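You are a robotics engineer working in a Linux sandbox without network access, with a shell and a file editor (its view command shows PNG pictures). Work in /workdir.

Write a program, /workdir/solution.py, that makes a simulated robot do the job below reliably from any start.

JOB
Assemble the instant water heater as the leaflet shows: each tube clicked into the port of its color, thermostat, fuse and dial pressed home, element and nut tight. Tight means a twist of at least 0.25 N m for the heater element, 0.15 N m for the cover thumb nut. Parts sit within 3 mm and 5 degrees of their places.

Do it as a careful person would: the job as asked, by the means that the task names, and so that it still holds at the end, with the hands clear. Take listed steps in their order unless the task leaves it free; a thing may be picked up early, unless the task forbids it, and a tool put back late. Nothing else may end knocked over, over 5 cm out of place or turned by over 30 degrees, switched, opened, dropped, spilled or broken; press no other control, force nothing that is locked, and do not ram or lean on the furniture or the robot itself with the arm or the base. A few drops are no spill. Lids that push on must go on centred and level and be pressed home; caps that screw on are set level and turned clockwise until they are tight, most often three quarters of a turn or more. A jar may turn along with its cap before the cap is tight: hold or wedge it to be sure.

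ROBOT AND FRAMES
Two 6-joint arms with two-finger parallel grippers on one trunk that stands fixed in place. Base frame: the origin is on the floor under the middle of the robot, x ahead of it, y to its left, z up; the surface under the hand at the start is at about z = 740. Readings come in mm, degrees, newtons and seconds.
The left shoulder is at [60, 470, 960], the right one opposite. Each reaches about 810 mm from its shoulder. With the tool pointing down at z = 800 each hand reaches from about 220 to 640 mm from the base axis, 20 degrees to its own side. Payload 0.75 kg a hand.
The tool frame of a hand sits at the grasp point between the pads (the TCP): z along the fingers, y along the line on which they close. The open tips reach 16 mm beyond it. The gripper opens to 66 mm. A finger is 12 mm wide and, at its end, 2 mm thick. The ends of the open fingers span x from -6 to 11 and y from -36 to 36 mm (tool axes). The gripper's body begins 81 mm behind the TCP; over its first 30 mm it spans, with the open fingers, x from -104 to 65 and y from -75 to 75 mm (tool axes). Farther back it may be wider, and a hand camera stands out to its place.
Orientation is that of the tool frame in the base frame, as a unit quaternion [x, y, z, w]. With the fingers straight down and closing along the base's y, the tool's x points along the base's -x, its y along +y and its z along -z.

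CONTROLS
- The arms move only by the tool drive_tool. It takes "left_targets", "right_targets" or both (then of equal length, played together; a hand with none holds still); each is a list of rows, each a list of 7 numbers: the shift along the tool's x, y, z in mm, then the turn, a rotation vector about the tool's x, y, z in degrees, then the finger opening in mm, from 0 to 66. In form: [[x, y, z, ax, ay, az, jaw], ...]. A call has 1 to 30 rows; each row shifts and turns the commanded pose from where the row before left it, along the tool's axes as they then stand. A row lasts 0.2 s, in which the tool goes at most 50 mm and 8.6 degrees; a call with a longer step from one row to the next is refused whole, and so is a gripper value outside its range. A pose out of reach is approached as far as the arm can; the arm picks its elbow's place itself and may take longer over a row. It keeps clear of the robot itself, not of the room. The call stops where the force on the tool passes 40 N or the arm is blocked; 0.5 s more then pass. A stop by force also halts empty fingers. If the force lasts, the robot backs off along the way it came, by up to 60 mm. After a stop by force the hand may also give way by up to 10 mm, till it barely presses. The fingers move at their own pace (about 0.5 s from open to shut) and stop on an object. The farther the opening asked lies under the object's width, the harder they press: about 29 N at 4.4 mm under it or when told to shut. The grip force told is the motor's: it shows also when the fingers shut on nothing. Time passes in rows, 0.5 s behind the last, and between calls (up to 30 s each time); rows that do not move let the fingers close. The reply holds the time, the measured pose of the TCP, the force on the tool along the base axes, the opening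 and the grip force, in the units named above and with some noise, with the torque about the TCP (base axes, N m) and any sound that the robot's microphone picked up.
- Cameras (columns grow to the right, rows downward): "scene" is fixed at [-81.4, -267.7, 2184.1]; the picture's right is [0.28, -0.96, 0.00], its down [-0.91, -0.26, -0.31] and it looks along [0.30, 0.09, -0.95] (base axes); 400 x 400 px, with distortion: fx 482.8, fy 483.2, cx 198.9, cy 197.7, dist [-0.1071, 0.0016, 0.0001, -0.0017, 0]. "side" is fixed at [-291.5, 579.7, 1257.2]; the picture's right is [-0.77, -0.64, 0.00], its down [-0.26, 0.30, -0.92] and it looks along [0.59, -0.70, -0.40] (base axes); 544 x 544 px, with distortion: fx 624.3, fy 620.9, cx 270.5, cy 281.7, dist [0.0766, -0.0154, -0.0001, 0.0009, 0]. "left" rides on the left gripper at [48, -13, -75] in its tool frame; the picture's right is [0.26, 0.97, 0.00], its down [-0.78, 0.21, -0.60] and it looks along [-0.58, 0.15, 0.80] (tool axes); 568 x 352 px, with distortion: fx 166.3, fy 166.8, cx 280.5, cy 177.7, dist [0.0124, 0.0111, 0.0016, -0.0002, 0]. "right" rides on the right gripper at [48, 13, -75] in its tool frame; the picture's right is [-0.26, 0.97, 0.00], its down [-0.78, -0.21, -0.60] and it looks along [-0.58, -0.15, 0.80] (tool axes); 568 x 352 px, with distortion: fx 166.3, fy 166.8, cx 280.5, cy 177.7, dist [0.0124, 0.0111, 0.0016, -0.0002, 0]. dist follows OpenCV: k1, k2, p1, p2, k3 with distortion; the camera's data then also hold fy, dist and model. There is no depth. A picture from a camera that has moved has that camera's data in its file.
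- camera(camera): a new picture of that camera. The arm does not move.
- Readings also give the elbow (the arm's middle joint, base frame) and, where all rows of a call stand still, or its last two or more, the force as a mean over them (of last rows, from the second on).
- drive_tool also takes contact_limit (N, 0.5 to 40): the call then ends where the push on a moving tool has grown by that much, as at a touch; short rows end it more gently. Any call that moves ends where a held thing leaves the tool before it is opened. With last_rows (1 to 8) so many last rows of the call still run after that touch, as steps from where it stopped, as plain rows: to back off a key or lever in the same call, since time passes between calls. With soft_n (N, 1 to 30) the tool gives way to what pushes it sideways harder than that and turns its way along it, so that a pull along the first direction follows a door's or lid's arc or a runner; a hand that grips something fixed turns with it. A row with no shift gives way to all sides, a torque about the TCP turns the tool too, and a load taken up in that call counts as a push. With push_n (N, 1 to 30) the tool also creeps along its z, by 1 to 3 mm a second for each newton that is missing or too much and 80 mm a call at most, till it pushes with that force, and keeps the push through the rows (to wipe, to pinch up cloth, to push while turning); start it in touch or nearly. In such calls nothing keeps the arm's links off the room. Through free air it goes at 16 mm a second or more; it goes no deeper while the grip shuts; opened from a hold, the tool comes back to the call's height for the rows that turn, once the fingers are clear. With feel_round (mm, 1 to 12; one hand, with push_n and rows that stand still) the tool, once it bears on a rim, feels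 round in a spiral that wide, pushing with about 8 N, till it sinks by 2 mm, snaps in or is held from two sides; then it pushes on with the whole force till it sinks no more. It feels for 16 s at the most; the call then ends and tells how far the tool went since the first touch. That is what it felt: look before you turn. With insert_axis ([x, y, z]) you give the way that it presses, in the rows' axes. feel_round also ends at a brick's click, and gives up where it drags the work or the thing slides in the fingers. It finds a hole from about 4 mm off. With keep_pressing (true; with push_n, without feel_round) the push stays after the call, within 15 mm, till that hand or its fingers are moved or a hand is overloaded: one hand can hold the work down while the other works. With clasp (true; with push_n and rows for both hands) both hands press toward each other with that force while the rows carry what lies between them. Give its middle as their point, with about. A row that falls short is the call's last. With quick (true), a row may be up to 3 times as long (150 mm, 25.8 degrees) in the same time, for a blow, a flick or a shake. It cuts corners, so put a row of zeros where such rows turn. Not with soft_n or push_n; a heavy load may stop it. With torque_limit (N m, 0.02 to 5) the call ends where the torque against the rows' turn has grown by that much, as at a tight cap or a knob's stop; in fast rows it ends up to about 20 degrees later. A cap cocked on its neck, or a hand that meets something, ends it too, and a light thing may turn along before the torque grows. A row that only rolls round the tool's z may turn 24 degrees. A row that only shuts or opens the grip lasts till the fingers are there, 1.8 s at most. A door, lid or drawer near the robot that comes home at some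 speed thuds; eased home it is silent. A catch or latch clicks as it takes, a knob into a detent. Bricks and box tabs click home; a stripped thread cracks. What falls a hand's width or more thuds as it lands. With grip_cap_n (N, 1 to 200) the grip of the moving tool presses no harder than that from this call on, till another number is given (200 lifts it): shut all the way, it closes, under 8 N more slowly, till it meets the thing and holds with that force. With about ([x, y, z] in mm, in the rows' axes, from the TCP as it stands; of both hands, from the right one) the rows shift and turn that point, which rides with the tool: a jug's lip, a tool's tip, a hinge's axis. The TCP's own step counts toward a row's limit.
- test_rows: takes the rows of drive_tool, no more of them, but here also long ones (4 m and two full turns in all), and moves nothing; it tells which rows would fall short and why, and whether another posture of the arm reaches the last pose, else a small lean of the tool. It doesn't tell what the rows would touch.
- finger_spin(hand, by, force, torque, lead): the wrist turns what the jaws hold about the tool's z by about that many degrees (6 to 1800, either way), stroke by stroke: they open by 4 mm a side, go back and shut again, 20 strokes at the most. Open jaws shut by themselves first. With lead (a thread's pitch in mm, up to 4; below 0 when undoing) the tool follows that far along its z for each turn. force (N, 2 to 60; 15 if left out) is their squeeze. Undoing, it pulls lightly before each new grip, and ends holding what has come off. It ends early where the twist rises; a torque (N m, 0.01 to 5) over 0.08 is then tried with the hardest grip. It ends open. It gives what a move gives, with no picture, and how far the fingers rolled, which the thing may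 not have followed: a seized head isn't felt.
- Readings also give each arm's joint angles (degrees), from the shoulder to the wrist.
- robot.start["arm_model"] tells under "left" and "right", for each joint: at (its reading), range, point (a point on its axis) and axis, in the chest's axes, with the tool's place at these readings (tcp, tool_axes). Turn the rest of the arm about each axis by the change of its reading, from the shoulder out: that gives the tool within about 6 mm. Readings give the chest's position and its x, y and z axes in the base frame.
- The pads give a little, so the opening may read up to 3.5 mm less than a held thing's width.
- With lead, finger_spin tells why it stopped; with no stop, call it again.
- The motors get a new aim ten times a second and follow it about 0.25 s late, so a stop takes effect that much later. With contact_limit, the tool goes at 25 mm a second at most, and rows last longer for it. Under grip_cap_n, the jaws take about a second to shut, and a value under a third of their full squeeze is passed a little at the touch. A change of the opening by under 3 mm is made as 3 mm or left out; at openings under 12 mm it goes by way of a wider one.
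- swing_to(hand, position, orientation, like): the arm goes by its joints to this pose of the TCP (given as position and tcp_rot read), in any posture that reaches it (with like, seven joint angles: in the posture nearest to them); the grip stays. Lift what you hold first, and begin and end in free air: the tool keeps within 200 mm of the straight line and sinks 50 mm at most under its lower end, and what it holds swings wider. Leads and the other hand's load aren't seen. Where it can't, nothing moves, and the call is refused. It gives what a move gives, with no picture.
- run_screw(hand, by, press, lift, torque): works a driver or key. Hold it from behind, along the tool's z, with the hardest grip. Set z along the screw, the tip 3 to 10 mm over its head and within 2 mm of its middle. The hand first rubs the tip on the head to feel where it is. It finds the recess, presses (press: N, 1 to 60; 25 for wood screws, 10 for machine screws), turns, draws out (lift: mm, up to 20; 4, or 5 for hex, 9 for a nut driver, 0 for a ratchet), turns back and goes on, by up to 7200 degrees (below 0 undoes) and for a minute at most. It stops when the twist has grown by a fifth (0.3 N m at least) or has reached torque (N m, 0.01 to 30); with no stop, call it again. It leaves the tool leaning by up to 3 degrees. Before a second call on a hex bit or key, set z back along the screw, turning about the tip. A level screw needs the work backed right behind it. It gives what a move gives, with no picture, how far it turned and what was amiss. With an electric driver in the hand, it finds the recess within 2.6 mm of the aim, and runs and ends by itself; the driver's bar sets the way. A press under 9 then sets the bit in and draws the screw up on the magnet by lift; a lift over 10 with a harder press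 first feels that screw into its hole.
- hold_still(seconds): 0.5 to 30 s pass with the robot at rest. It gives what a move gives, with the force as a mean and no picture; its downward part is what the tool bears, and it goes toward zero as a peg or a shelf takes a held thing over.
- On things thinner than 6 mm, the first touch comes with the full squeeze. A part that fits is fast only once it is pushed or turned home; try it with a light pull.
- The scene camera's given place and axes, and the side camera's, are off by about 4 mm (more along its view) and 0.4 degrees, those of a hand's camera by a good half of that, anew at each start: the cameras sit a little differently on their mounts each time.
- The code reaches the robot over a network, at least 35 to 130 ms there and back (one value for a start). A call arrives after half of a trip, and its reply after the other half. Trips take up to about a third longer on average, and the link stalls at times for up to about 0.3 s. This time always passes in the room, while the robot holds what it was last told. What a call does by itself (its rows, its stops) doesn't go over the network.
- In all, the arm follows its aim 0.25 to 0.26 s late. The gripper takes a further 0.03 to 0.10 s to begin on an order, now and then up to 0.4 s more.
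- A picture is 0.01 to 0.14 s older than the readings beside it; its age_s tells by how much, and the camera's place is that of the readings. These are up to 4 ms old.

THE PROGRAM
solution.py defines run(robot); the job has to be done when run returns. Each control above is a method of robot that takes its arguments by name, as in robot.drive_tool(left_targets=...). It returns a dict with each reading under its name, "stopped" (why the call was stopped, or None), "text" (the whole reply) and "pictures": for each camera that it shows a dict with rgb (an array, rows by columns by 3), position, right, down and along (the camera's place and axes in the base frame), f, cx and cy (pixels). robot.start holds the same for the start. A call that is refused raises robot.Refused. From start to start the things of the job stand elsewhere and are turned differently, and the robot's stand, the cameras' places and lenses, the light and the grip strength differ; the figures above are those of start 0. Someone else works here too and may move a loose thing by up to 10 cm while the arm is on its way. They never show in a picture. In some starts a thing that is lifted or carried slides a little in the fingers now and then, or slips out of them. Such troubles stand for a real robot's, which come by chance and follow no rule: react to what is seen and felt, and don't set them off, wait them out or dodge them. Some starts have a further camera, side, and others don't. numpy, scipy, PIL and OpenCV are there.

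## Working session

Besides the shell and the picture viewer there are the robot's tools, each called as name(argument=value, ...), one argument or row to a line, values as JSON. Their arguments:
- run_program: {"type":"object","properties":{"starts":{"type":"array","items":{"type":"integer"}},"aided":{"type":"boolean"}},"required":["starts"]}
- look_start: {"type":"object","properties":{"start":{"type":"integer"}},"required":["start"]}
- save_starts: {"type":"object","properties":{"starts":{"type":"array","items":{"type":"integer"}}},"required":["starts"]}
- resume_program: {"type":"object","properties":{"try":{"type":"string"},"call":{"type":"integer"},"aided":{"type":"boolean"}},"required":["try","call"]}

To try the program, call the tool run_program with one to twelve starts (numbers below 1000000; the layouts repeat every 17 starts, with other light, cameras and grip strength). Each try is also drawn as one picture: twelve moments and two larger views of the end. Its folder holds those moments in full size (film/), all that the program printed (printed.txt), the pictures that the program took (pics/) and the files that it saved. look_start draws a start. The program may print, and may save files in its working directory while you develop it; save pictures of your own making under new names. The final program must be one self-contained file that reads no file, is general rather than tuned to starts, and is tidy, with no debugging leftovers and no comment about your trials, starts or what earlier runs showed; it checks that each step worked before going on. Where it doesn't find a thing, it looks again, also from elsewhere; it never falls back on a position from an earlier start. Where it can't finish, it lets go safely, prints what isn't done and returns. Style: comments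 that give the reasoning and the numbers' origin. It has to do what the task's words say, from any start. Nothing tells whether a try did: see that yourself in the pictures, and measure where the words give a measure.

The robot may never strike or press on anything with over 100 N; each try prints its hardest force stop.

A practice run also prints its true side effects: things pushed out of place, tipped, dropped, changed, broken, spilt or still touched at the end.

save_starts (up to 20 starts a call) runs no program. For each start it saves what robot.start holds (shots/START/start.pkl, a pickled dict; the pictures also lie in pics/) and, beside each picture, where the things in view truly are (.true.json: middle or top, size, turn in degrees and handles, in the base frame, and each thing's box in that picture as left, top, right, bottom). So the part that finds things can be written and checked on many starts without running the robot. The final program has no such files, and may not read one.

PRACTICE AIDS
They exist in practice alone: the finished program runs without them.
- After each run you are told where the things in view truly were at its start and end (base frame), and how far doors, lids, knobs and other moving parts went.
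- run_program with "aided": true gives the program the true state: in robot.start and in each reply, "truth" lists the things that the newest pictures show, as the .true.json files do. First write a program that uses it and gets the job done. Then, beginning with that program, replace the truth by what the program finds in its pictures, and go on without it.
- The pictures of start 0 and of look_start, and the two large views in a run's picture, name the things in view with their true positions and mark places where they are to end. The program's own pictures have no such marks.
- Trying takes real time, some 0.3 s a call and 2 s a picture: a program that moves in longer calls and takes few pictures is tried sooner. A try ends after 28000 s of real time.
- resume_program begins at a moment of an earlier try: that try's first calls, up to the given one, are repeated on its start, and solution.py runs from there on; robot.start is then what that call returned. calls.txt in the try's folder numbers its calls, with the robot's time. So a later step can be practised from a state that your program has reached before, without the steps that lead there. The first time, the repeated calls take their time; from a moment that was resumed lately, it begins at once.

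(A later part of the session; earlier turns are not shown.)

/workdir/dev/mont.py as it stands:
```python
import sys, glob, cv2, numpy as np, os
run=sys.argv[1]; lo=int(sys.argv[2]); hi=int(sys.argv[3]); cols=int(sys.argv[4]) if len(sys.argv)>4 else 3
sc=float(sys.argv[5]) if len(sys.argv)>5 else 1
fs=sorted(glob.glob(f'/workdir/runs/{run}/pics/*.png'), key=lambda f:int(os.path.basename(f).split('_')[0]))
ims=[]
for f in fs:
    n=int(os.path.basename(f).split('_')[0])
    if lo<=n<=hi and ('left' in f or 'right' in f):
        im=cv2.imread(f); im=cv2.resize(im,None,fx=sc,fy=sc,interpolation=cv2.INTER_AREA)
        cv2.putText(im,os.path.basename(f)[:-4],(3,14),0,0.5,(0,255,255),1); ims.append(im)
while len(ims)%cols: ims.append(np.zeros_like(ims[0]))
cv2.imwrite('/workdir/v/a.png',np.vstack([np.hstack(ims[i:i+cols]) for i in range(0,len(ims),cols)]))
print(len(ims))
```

View /workdir/v/a.png

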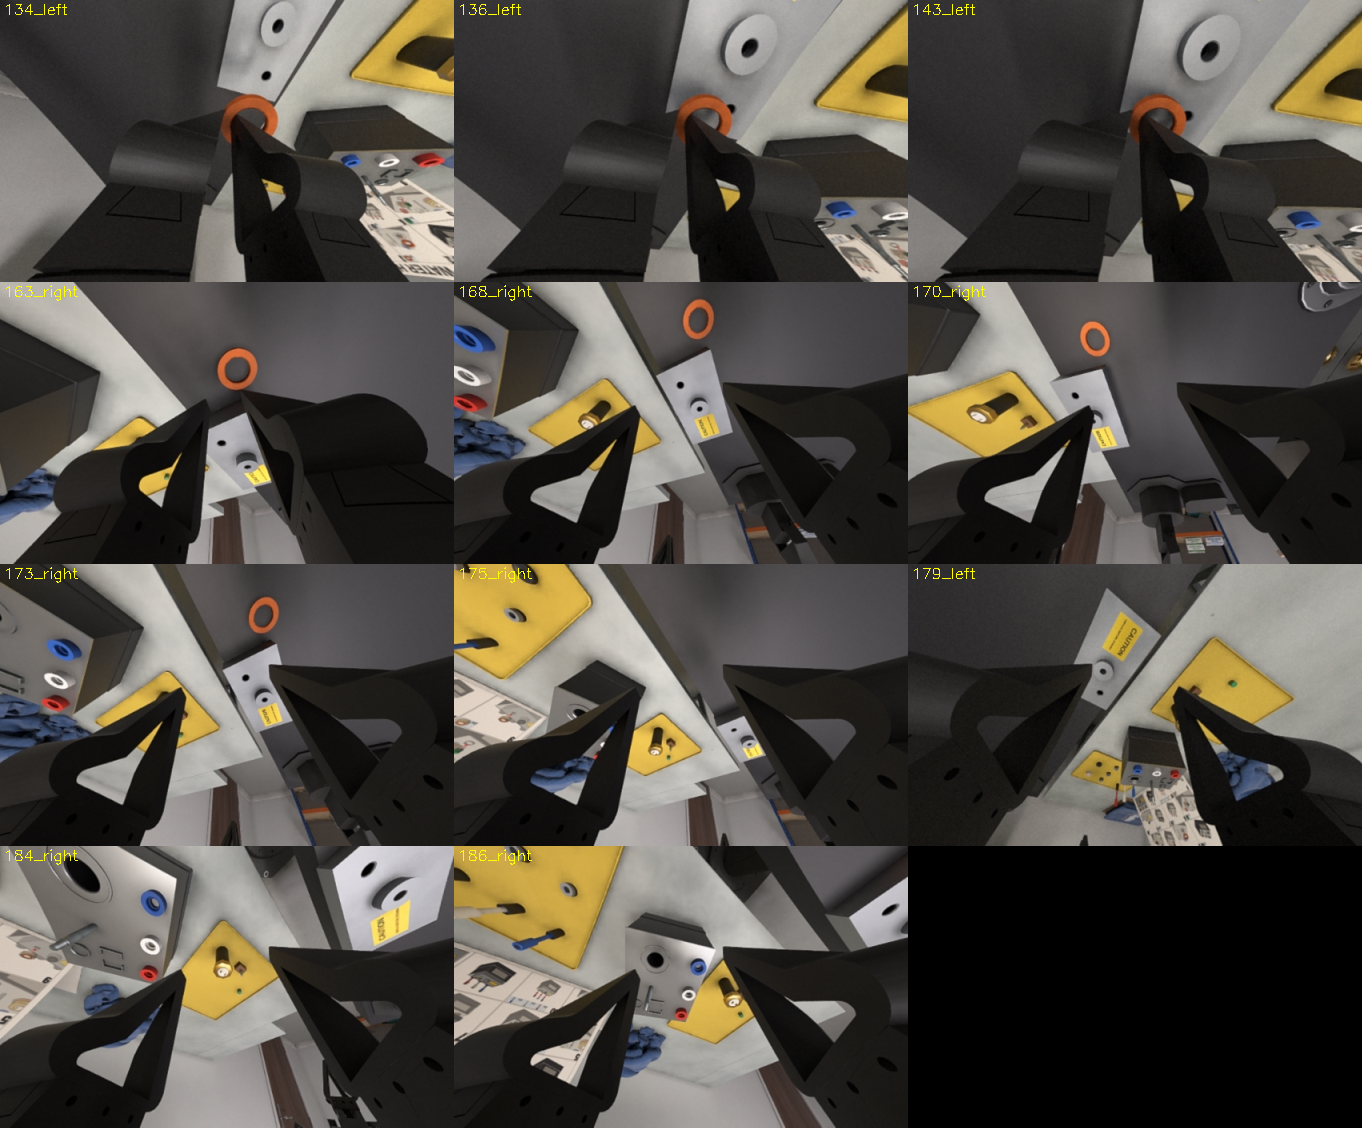

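View /workdir/runs/039_start58/film.png

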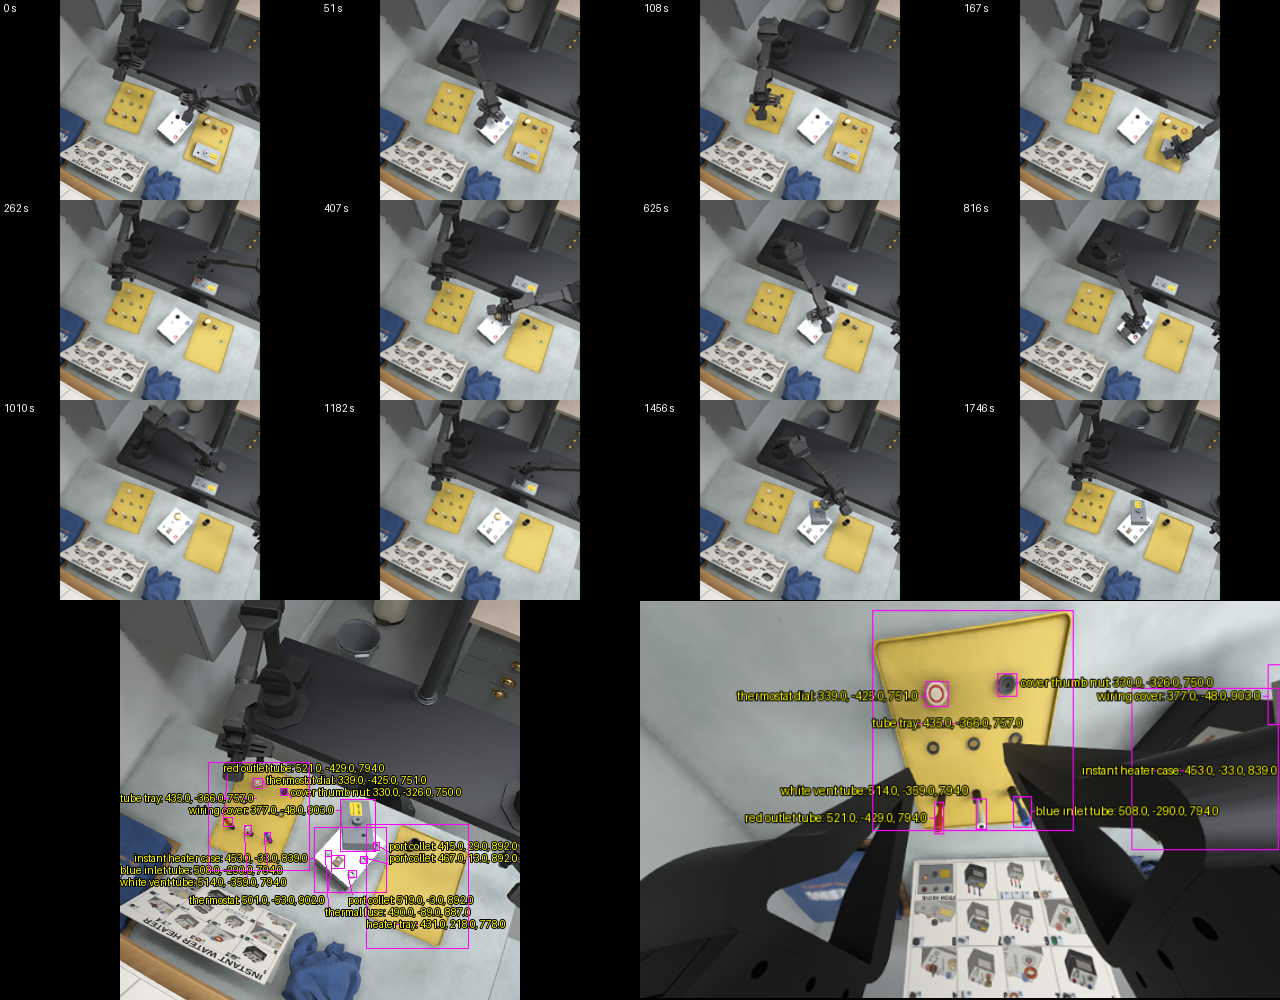

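```bash
cd /workdir; ls runs/039_start58/pics/*.png | xargs -n1 basename | sort -n | tr '\n' ' ' | sed 's/.png//g'; wc -l runs/039_start58/calls.txt; sed -n 300,325p src/f_hands.py; cat src/b_parts.py | sed -n 1,260p
```

```text
000_left 000_right 000_scene 000_side 015_scene 017_right 020_right 022_right 025_right 028_right 032_right 035_right 037_right 042_left 044_left 047_left 050_left 052_left 056_right 059_right 062_right 064_right 068_left 071_left 073_left 076_left 080_left 086_left 088_left 092_left 101_left 117_left 119_left 125_left 140_left 146_left 156_left 159_left 162_left 178_right 184_right 193_right 195_right 199_right 204_right 209_right 210_right 216_left 220_left 230_left 232_left 234_left 240_left 261_left 266_right 270_right 315_right 320_right 324_right 369_right 374_right 377_right 422_right 427_right 431_right 448_left 458_left 467_left 469_left 473_left 486_right 493_right 502_right 504_right 506_right 515_right 516_right 535_left 542_left 551_left 553_left 557_left 570_right 580_right 589_right 591_right 593_right 607_right 615_right 622_right 624_right 627_right 642_left 650_left 658_left 660_left 663_left 674_left 676_left 692_left 697_right 703_right 711_right 713_right 716_right 731_left 739_left 749_left 751_left 754_left 765_left 767_left 781_left 787_right 793_right 801_right 803_right 806_right 825_left 832_left 840_left 842_left 845_left 855_left 857_left 871_left 876_right 883_right 899_right 901_right 903_right 906_right 909_right 913_right 915_right 917_right 919_right 921_right 924_right 932_right 936_right 938_right 940_right 942_right 944_right 947_right 954_right 958_right 960_right 962_right 965_right 972_right 983_right 985_right 987_right 989_right 992_left 994_left 996_left 999_left 1002_right 1004_right 1006_right 1009_right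 1013_right 1015_right 1017_right 1020_right 1024_right 1026_right 1028_right 1031_right 1038_right 1042_right 1044_right 1046_right 1049_right 1052_right 1056_right 1058_right 1060_right 1063_right 1070_right 1009 runs/039_start58/calls.txt
        tool = inverse(self.hold)
        turn = yaw - yaw_of(tool)
        if self.part.kind.keyed:
            turn += wrapped(heading(target[:3, 0]) - turn, self.part.kind.period)
        goal = upright(target[:3, 3], turn) @ tool
        if self.carrying.arm.bend(goal) < 8:
            raise Trouble(f"the {self.part.name} lies too far askew in the fingers")
        return goal

    def foot(self, arm):
        return (arm.tool @ self.hold)[:3, 3]

    def let_go(self, arm):
        part = self.part
        arm.relax()
        part.place = arm.tool @ self.hold
        self.part = None
        arm.grip(arm.opening + 11)
        arm.slide(part.kind.top - part.kind.grip + 8)
        arm.take_over()


# ---------------------------------------------------------------- the things
# Sizes are measured in close-up pictures. A part's frame is the middle of its foot, the
# case's frame the middle of its top plate, with the ports along +y.
PORTS = {"blue": (-55, 48), "white": (0, 48), "red": (55, 48)}
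HOLE, STUD, BRACKET, FUSE_RING = (-47, -20), (6, -20), (52, -5), (52, -43)
TABLE, TRAY, PLATE = 740, 744, 880
STAND_TOP, STAND_FRONT = 833, 195

CASE = Shape().polygon(rectangle(172, 132, 0)).circle(13.7, 0, *HOLE)
CASE.drum(4, 0, 47, *STUD, rims=(False, False)).circle(3.1, 57.5, *STUD)
for _port in PORTS.values():
    CASE.drum(12, 0, 11.8, *_port).circle(6.4, 11.8, *_port)
CASE_BULK = [box(174, 134, TABLE - PLATE, 0), box(8, 8, 0, 58, *STUD), box(134, 24, 0, 12, 0, 48)]


# A thread is tight at `twist` (N m), which does not come before a turn of `angle`: the element runs down in
# three turns and the nut in six, less 40 degrees to spare. The fingertips turn it `grip` over the part's foot.
Thread = collections.namedtuple("Thread", "twist angle grip")


@dataclasses.dataclass(eq=False)
class Kind:
    """A sort of part."""

    shape: Shape
    widths: dict            # its width between the pads for each way they may lie on it
    grip: float             # the fingertips' height over its foot
    aside: float = 0        # how far from its axis it is gripped
    ledge: float = 0        # the height of what the fingertips land on beside it; None if on nothing
    perch: float = 0        # how high its holder keeps it
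    sunk: float = 0         # how much of it the holder hides
    draw: float = 6         # how far it is lifted straight out of its holder
    period: int = 0         # the turn after which it looks the same; 0 if it is round
    large: bool = False     # a picture shows its distance and tilt better than the arm's readings tell them
    keyed: bool = False     # its turn in the seat matters
    face: tuple = None      # the height and the opening at which the fingertips can press on its top
    clicks: bool = False    # it is heard going home
    thread: Thread = None

    @property
    def top(self):
        return self.shape.corners[:, 2].max()

    def holder(self, place):
        return placed([box(40, 40, -9, self.sunk)], place) if self.sunk else []


def all_round(width):
    return dict.fromkeys(range(0, 360, 15), width)


HOUSING = Kind(CASE, {}, grip=0, period=360)
# The gasket would squash across its middle, so it is taken by its wall.
GASKET = Kind(Shape().drum(21, 0, 8).circle(14.4, 8), all_round(8), grip=3, aside=17.7, large=True)
ELEMENT = Kind(Shape().prism(ring(21.8, 83, count=8), 70).circle(11.9, 86),
               all_round(44), grip=71, ledge=None, perch=3, draw=80, period=45, large=True,
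               thread=Thread(0.25, 1040, 73.5))
THERMOSTAT = Kind(Shape().prism(rectangle(29, 21.5, 20), 0).drum(4.2, 20, 35.7).drum(3, 35.7, 44.5, rims=(False, True)),
                  {0: 22, 90: 30, 180: 22, 270: 30}, grip=7, period=180, keyed=True, face=(20, 15), clicks=True)
FUSE = Kind(Shape().drum(7.3, 0, 15.8, rims=(False, True)).circle(7.7, 1.7),
            all_round(15), grip=7, face=(16, 0), clicks=True)
COLLET = Kind(Shape().drum(10.05, 6, 14).circle(5.65, 14).circle(4.3, 12.5),
              all_round(20), grip=8, draw=12, face=(14, 12))
COVER = Kind(Shape().prism(rectangle(162, 86, 35, -6), 0).drum(15, 35, 49).circle(4.8, 49)
             .circle(5.3, 35, 46, 15).polygon(rectangle(52.5, 36, 35, -52.3)),
             all_round(30), grip=38, ledge=35, period=360, large=True, keyed=True)
NUT = Kind(Shape().drum(12.35, 3, 10.9).circle(3.45, 11.8), all_round(25), grip=4, thread=Thread(0.15, 2120, 4))
DIAL = Kind(Shape().drum(14.9, 0, 13.6).circle(10.9, 14.9).circle(8, 14.9),
            all_round(30), grip=4, face=(14, 12), clicks=True)
TUBE = Kind(Shape().drum(7, 70, 99, rims=(True, False)).circle(6.4, 100).circle(3.85, 100)
            .drum(4.05, 0, 70, rims=(True, False)),
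            all_round(14), grip=76, ledge=None, sunk=32, draw=40, large=True, face=(100, 0), clicks=True)

# The first two patches of each thing are round, so they can be looked for before its turn is known.
CASE.patch("red", ring(9.2, 11.8, *PORTS["red"], 6), ring(22, 6, *PORTS["red"], 8))
CASE.patch("blue", ring(9.2, 11.8, *PORTS["blue"], 6), ring(22, 6, *PORTS["blue"], 8))
GASKET.shape.patch("orange", ring(17.7, 8, count=8), np.r_[ring(29, 4, count=8), ring(6, 4, count=4)])
ELEMENT.shape.patch("ivory", ring(7, 86, count=6), ring(18, 83, count=8)).patch("brass", ring(17, 83, count=8))
THERMOSTAT.shape.patch("brown", ring(8.5, 20, count=8), ring(27, 12, count=8))
FUSE.shape.patch("green", ring(3.5, 15.8, count=6), ring(16, 9, count=8))
COLLET.shape.patch("grey", ring(8, 14, count=8)).patch("black", ring(1.5, 13, count=4))
COVER.shape.patch("black", ring(1.5, 49, count=4)).patch("silver", ring(10, 49, count=8))
COVER.shape.patch("yellow", rectangle(40, 26, 35, -52.3), rectangle(64, 50, 35, -52.3))
COVER.shape.patch("silver", np.r_[rectangle(40, 66, 35, 42), rectangle(70, 66, 35, -42)])
NUT.shape.patch("charcoal", ring(8.5, 11, count=8), ring(20, 6, count=8))
DIAL.shape.patch("ivory", ring(4, 14.9, count=6)).patch("pink", ring(9.5, 14.9, count=8), ring(22, 8, count=8))
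# A tube has its own colour and stands in a black sleeve.
TUBE.shape.patch(None, np.r_[ring(5.2, 100, count=6), ring(3, 86, count=4), ring(1, 60, count=2)])
TUBE.shape.patch("black", ring(2, 14, count=4), ring(20, 0, count=8))


class Part:
    """One part. Its seat lies at `spot` on the case, its foot `home` above the plate when it is
    in. It first meets the seat `entry` higher than that and slides in freely down to `rest`.
    It goes `onto` another part that lies loose till then. `place` is where it was last seen."""

    def __init__(self, name, kind, spot, home, entry, rest, onto=None, colour=None):
        self.name, self.kind, self.onto, self.colour = name, kind, onto, colour
        self.seat, self.entry, self.rest = upright((*spot, home)), entry, rest
        self.place = self.last_seen = None
        # It stands in its seat; it can no longer be taken out; it has clicked or is tight.
        self.fitted = self.caught = self.fast = False
        self.regrips = self.turned = 0

    @property
    def found_again(self):
        """Whether it was missed at close range, and a new search led back to the same place."""
        return self.last_seen is not None and np.hypot(*(self.place[:3, 3] - self.last_seen)[:2]) < 12

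    def lose(self):
        if self.place is not None and not self.fitted:
            self.place, self.last_seen = None, self.place[:3, 3]


def all_parts():
    """The parts in the leaflet's order."""
    gasket, cover = Part("gasket", GASKET, HOLE, 0, 3, 0), Part("cover", COVER, STUD, 0, 24, 0)
    collets = {colour: Part(f"collet for the {colour} port", COLLET, spot, 5.8, 6, 1.8)
               for colour, spot in PORTS.items()}
    return [gasket,
            Part("element", ELEMENT, HOLE, -62, 70, 5, gasket),
            Part("thermostat", THERMOSTAT, BRACKET, 0, 3.5, 0.5),
            Part("fuse", FUSE, FUSE_RING, 0, 3, 0.5),
            *collets.values(),
            cover,
            Part("thumb nut", NUT, STUD, 49, 8.5, 5, cover),
            Part("dial", DIAL, BRACKET, 36, 9, 7.5),
            *[Part(f"{colour} tube", TUBE, spot, 0, 19.8, 2.5, collets[colour], colour)
              for colour, spot in PORTS.items()]]
```

```bash
cd /workdir; python3 dev/mont.py 039_start58 876 947 4 0.6; sed -n 815,900p runs/039_start58/calls.txt | tr '\n' ';'
```

```text
20
815 1409.9 s drive_tool;816 1409.9 s camera;817 1414.1 s drive_tool;818 1415.2 s drive_tool;819 1416.4 s drive_tool;820 1417.5 s drive_tool;821 1418.7 s drive_tool;822 1420.0 s drive_tool;823 1420.1 s camera;824 1422.0 s drive_tool;825 1423.6 s drive_tool;826 1424.7 s drive_tool;827 1425.9 s drive_tool;828 1426.8 s drive_tool;829 1428.0 s drive_tool;830 1429.1 s drive_tool;831 1430.1 s drive_tool;832 1431.2 s drive_tool;833 1433.0 s drive_tool;834 1435.6 s drive_tool;835 1439.9 s drive_tool;836 1440.7 s swing_to;837 1443.3 s drive_tool;838 1445.7 s drive_tool;839 1445.7 s camera;840 1448.9 s drive_tool;841 1449.0 s camera;842 1452.0 s drive_tool;843 1452.1 s camera;844 1455.6 s drive_tool;845 1455.6 s camera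;846 1460.3 s drive_tool;847 1462.0 s drive_tool;848 1462.0 s camera;849 1463.7 s swing_to;850 1466.2 s drive_tool;851 1469.7 s drive_tool;852 1469.7 s camera;853 1473.0 s drive_tool;854 1473.1 s camera;855 1475.9 s drive_tool;856 1476.0 s camera;857 1479.1 s drive_tool;858 1479.1 s camera;859 1482.2 s drive_tool;860 1482.2 s camera;861 1487.1 s drive_tool;862 1488.7 s drive_tool;863 1488.7 s camera;864 1491.4 s drive_tool;865 1493.0 s drive_tool;866 1496.1 s drive_tool;867 1497.3 s drive_tool;868 1498.4 s drive_tool;869 1499.8 s drive_tool;870 1501.2 s drive_tool;871 1501.2 s camera;872 1502.3 s swing_to;873 1504.9 s drive_tool;874 1508.2 s drive_tool;875 1508.3 s camera;876 1511.7 s drive_tool;877 1511.8 s camera;878 1514.7 s drive_tool;879 1514.8 s camera;880 1518.0 s drive_tool;881 1518.0 s camera;882 1520.7 s drive_tool;883 1520.7 s camera;884 1525.6 s drive_tool;885 1527.2 s drive_tool;886 1527.2 s camera;887 1531.2 s drive_tool;888 1532.6 s drive_tool;889 1533.8 s drive_tool;890 1534.9 s drive_tool;891 1536.1 s drive_tool;892 1536.1 s camera;893 1537.2 s swing_to;894 1539.8 s drive_tool;895 1543.2 s drive_tool;896 1543.2 s camera;897 1546.5 s drive_tool;898 1546.5 s camera;899 1549.1 s drive_tool;900 1549.2 s camera;
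```

View /workdir/v/a.png

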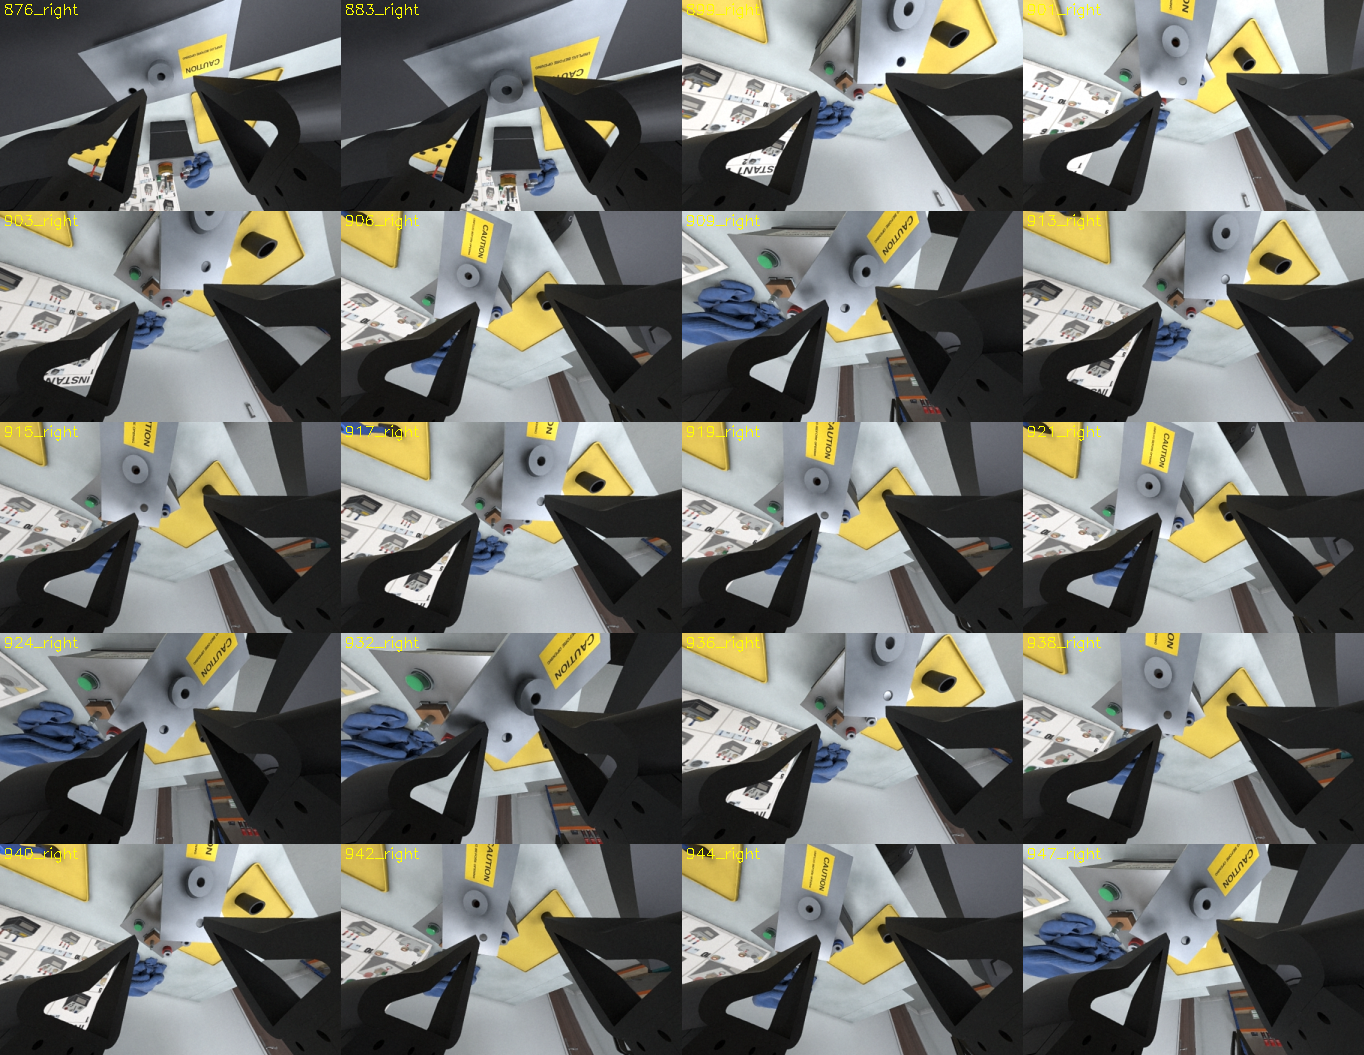

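```bash
cd /workdir; cat src/c_see.py
```

```text
# ---------------------------------------------------------------- seeing

# Colours in the pictures, as shares of the table's red, green and blue; then factors on the
# tolerance in hue and in brightness, for those that shade and reflections change the most.
COLOURS = {"orange": ((1.12, 0.58, 0.31), 1, 1.3), "brown": ((0.67, 0.52, 0.42), 1, 1),
           "green": ((0.44, 0.74, 0.49), 1.2, 1.2), "ivory": ((1.33, 1.25, 1.15), 1, 1),
           "brass": ((0.85, 0.66, 0.31), 1.4, 1.4), "yellow": ((1.3, 1.1, 0.42), 1.3, 2),
           "grey": ((0.8, 0.8, 0.8), 1, 1), "silver": ((0.92, 0.92, 0.94), 1, 1.7),
           "charcoal": ((0.39, 0.38, 0.38), 1.1, 1.1), "black": ((0.18, 0.17, 0.15), 1.5, 2),
           "pink": ((1.03, 0.67, 0.57), 1, 1), "red": ((0.84, 0.27, 0.18), 2, 2),
           "blue": ((0.33, 0.46, 0.75), 1.5, 1.5), "white": ((1.05, 1.02, 0.99), 1.1, 1.1)}


def tints(rgb):
    """Two colour contrasts and brightness, each in units of how much it varies over a part."""
    red, green, blue = np.moveaxis(np.log(np.add(rgb, 0.15)), -1, 0)
    return np.stack([(red - green) / 0.14, (blue - green) / 0.18, (red + green + blue) / 3 / 0.25], -1)


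class Picture:
    """A picture with its lens, its camera's pose and the solids that stand in the view."""

    def __init__(self, data):
        self.rgb = data["rgb"].astype(np.float32)
        self.focal = np.array([data["f"], data.get("fy", data["f"])])
        self.centre = np.array([data["cx"], data["cy"]])
        self.dist = np.array(data.get("dist", np.zeros(5)), float)
        axes = np.array([data["right"], data["down"], data["along"]]).T
        self.camera = pose(Rotation.from_matrix(axes).as_matrix(), data["position"])
        self.joints = self.tool = None
        self.screens = []

    def pixels(self, points):
        """Where points (base frame) show, by OpenCV's lens model."""
        local = carry(inverse(self.camera), points)
        depth = np.maximum(local[..., 2], 1)
        x, y = np.clip(local[..., 0] / depth, -3, 3), np.clip(local[..., 1] / depth, -3, 3)
        k1, k2, p1, p2, k3 = self.dist
        r2 = x * x + y * y
        gain = 1 + r2 * (k1 + r2 * (k2 + r2 * k3))
        bent = [x * gain + 2 * p1 * x * y + p2 * (r2 + 2 * x * x), y * gain + p1 * (r2 + 2 * y * y) + 2 * p2 * x * y]
        return np.stack(bent, -1) * self.focal + self.centre

    def shows(self, points, screens=()):
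        pixels = self.pixels(points)
        inside = ((pixels > 4) & (pixels < np.array(self.rgb.shape[1::-1]) - 5)).all(1)
        inside[inside] = ~screened(points[inside], self.camera[:3, 3], [*self.screens, *screens], 1.2)
        return inside

    def tinted(self):
        """The picture's tints with exposure and cast taken out: its pale greys are mostly the table."""
        rgb = cv2.GaussianBlur(self.rgb, (0, 0), 0.6)
        high, low = rgb.max(2), rgb.min(2)
        return tints(rgb / np.median(rgb[(high - low < 0.2 * high) & (high > np.percentile(high, 60))], 0))

    def likeness(self, colour, points):
        """From 0 to 1, how nearly the picture has this colour at the points."""
        pixels = np.clip(self.pixels(points).round().astype(int), 0, np.array(self.rgb.shape[1::-1]) - 1)
        rgb, hue, brightness = COLOURS[colour]
        off = (self.tinted[pixels[..., 1], pixels[..., 0]] - tints(rgb)) / (hue, hue, brightness)
        return np.exp(-np.sum(off ** 2, -1) / 2)

    def edges_near(self, pixels, normals, span):
        """For each pixel, the offset along its normal to the best colour step within `span`,
        and that step's strength. Near steps are preferred to strong ones farther off."""
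        offsets = np.arange(-span - 1, span + 1.01, 0.5)
        along = normals[:, ::-1] * [-1, 1]
        grid = pixels[:, None] + offsets[:, None] * normals[:, None]
        profile = 0
        for aside in (-0.7, 0, 0.7):
            spots = (grid + aside * along[:, None]).astype(np.float32)
            profile += cv2.remap(self.rgb, spots, None, cv2.INTER_CUBIC, borderMode=cv2.BORDER_REPLICATE) / 3
        steps = np.linalg.norm(profile[:, 2:] - profile[:, :-2], axis=2)
        before, middle, after = steps[:, :-2], steps[:, 1:-1], steps[:, 2:]
        peaks = middle * (middle >= before) * (middle > after)
        best = (np.sqrt(peaks) * np.exp(-(offsets[2:-2] / span) ** 2)).argmax(1)
        at = np.arange(len(best)), best
        fine = (before[at] - after[at]) / (before[at] - 2 * middle[at] + after[at] - 1e-6) / 4
        return offsets[2:-2][best] + np.clip(fine, -0.5, 0.5), peaks[at]


class Match:
    """A measured pose: `count` edge points were in view, the share `support` lay on edges."""

    def __init__(self, place, support, count, spread):
        self.place, self.support, self.count, self.spread = place, support, count, spread


FAINTEST_EDGE = 8      # grey levels a pixel; the cameras' grain reaches about half of that


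def measure(shape, guess, sigma, pictures, spans=(4, 3, 2, 1.5), screens=(), start=np.zeros(6), pivot=np.eye(4)):
    """Move the shape till its edges lie on those in the pictures.

    `sigma` is how far it may be from `guess` (mm and degrees, in the frame `pivot` on it). Each
    pass looks `span` pixels to both sides of the drawn edges and takes robust Gauss-Newton steps.
    """
    twist, before, after = np.array(start, float), guess @ pivot, inverse(pivot)
    prior = np.diag(1 / np.maximum(sigma, 1e-3) ** 2)
    for span in spans:
        place, found, count = before @ from_twist(twist) @ after, [], 0
        for picture in pictures:
            edges = shape.outline(carry(inverse(place), picture.camera[:3, 3]))
            edges = edges[picture.shows(carry(place, edges[:, :3]), screens)]
            if len(edges):
                pixels = picture.pixels(carry(place, edges[:, :3]))
                along = picture.pixels(carry(place, edges[:, :3] + 0.1 * edges[:, 3:])) - pixels
                normals = along[:, ::-1] * [-1, 1] / (np.linalg.norm(along, axis=1)[:, None] + 1e-9)
                offset, strength = picture.edges_near(pixels, normals, span)
                keep = strength > FAINTEST_EDGE
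                found.append((picture, edges[keep, :3], (pixels + offset[:, None] * normals)[keep], normals[keep]))
                count += len(edges)
        if count < 12:
            return Match(guess, 0, count, np.array(sigma, float))

        def misses(trial):
            moved = before @ from_twist(trial) @ after
            return np.concatenate([((picture.pixels(carry(moved, points)) - seen) * normals).sum(1)
                                   for picture, points, seen, normals in found])

        miss = misses(twist)
        slopes = np.array([misses(twist + step) - miss for step in 0.01 * np.eye(6)]).T / 0.01
        for _ in range(4):
            # Neighbouring points err alike, so each counts as good to 0.7 px only.
            weight = 1 / (1 + (4 * miss / span) ** 2) / 0.7 ** 2
            information = slopes.T @ (weight[:, None] * slopes) + prior
            step = np.linalg.solve(information, slopes.T @ (weight * miss) + prior @ twist)
            twist, miss = twist - step, miss - slopes @ step
    spread = np.sqrt(np.diag(np.linalg.inv(information)))
    return Match(before @ from_twist(twist) @ after, np.sum(np.abs(miss) < 0.7) / count, count, spread)


def measure_widely(shape, guess, sigma, pictures, starts, within=np.inf, pivot=np.eye(4), **options):
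    """The best supported of several measurements that begin at different twists. Print and
    glare lend chance support to wrong poses, so one `within` mm off the guess counts 40 % less."""
    def merit(match):
        off = np.linalg.norm(((match.place - guess) @ pivot)[:3, 3])
        return match.support * np.sqrt(match.count) * np.exp(-(off / within) ** 2 / 2)

    return max((measure(shape, guess, sigma, pictures, start=start, pivot=pivot, **options) for start in starts),
               key=merit)


def grid(reach, step):
    """Starting twists on a level grid, the middle first."""
    marks = sorted(np.arange(-reach, reach + 0.1, step), key=abs)
    return [(x, y, 0, 0, 0, 0) for x in marks for y in marks]


def colour_matches(shape, own_colour, picture, ground, turns):
    """The few poses at which the shape's colours show best, with its first patch over one of the
    points `ground` and with one of the turns."""
    pivot = shape.patches[0][1].mean(0) * [1, 1, 0]
    spots, yaws, scores = ground, np.zeros(len(ground)), np.ones(len(ground))
    for index, (colour, points, present) in enumerate(shape.patches):
        if index == 2:
            yaws = np.tile(turns, len(spots))
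            spots, scores = spots.repeat(len(turns), 0), scores.repeat(len(turns))
        turned = (points - pivot) @ Rotation.from_rotvec(np.outer(yaws, [0, 0, -1]), degrees=True).as_matrix()
        likeness = picture.likeness(colour or own_colour, spots[:, None] + turned).mean(1)
        scores = scores * (likeness if present else 1 - likeness)
        keep = np.argsort(-scores)[:min(np.sum(scores > 0.1 ** (index + 1)), 400 if index else len(scores))]
        if not len(keep):
            return []
        spots, yaws, scores = spots[keep], yaws[keep], scores[keep]
    places = []
    while scores.any() and len(places) < 8:
        best = scores.argmax()
        places.append(upright(spots[best], yaws[best]) @ upright(-pivot))
        scores[np.linalg.norm(spots - spots[best], axis=1) < 15] = 0
    return places


def colour_score(shape, own_colour, picture, place):
    """From 0 to 1, how well the picture has the shape's colours at this pose."""
    shares = [abs(picture.likeness(colour or own_colour, carry(place, points)).mean() - (not present))
              for colour, points, present in shape.patches]
    return np.prod(shares) ** (1 / len(shares))
```

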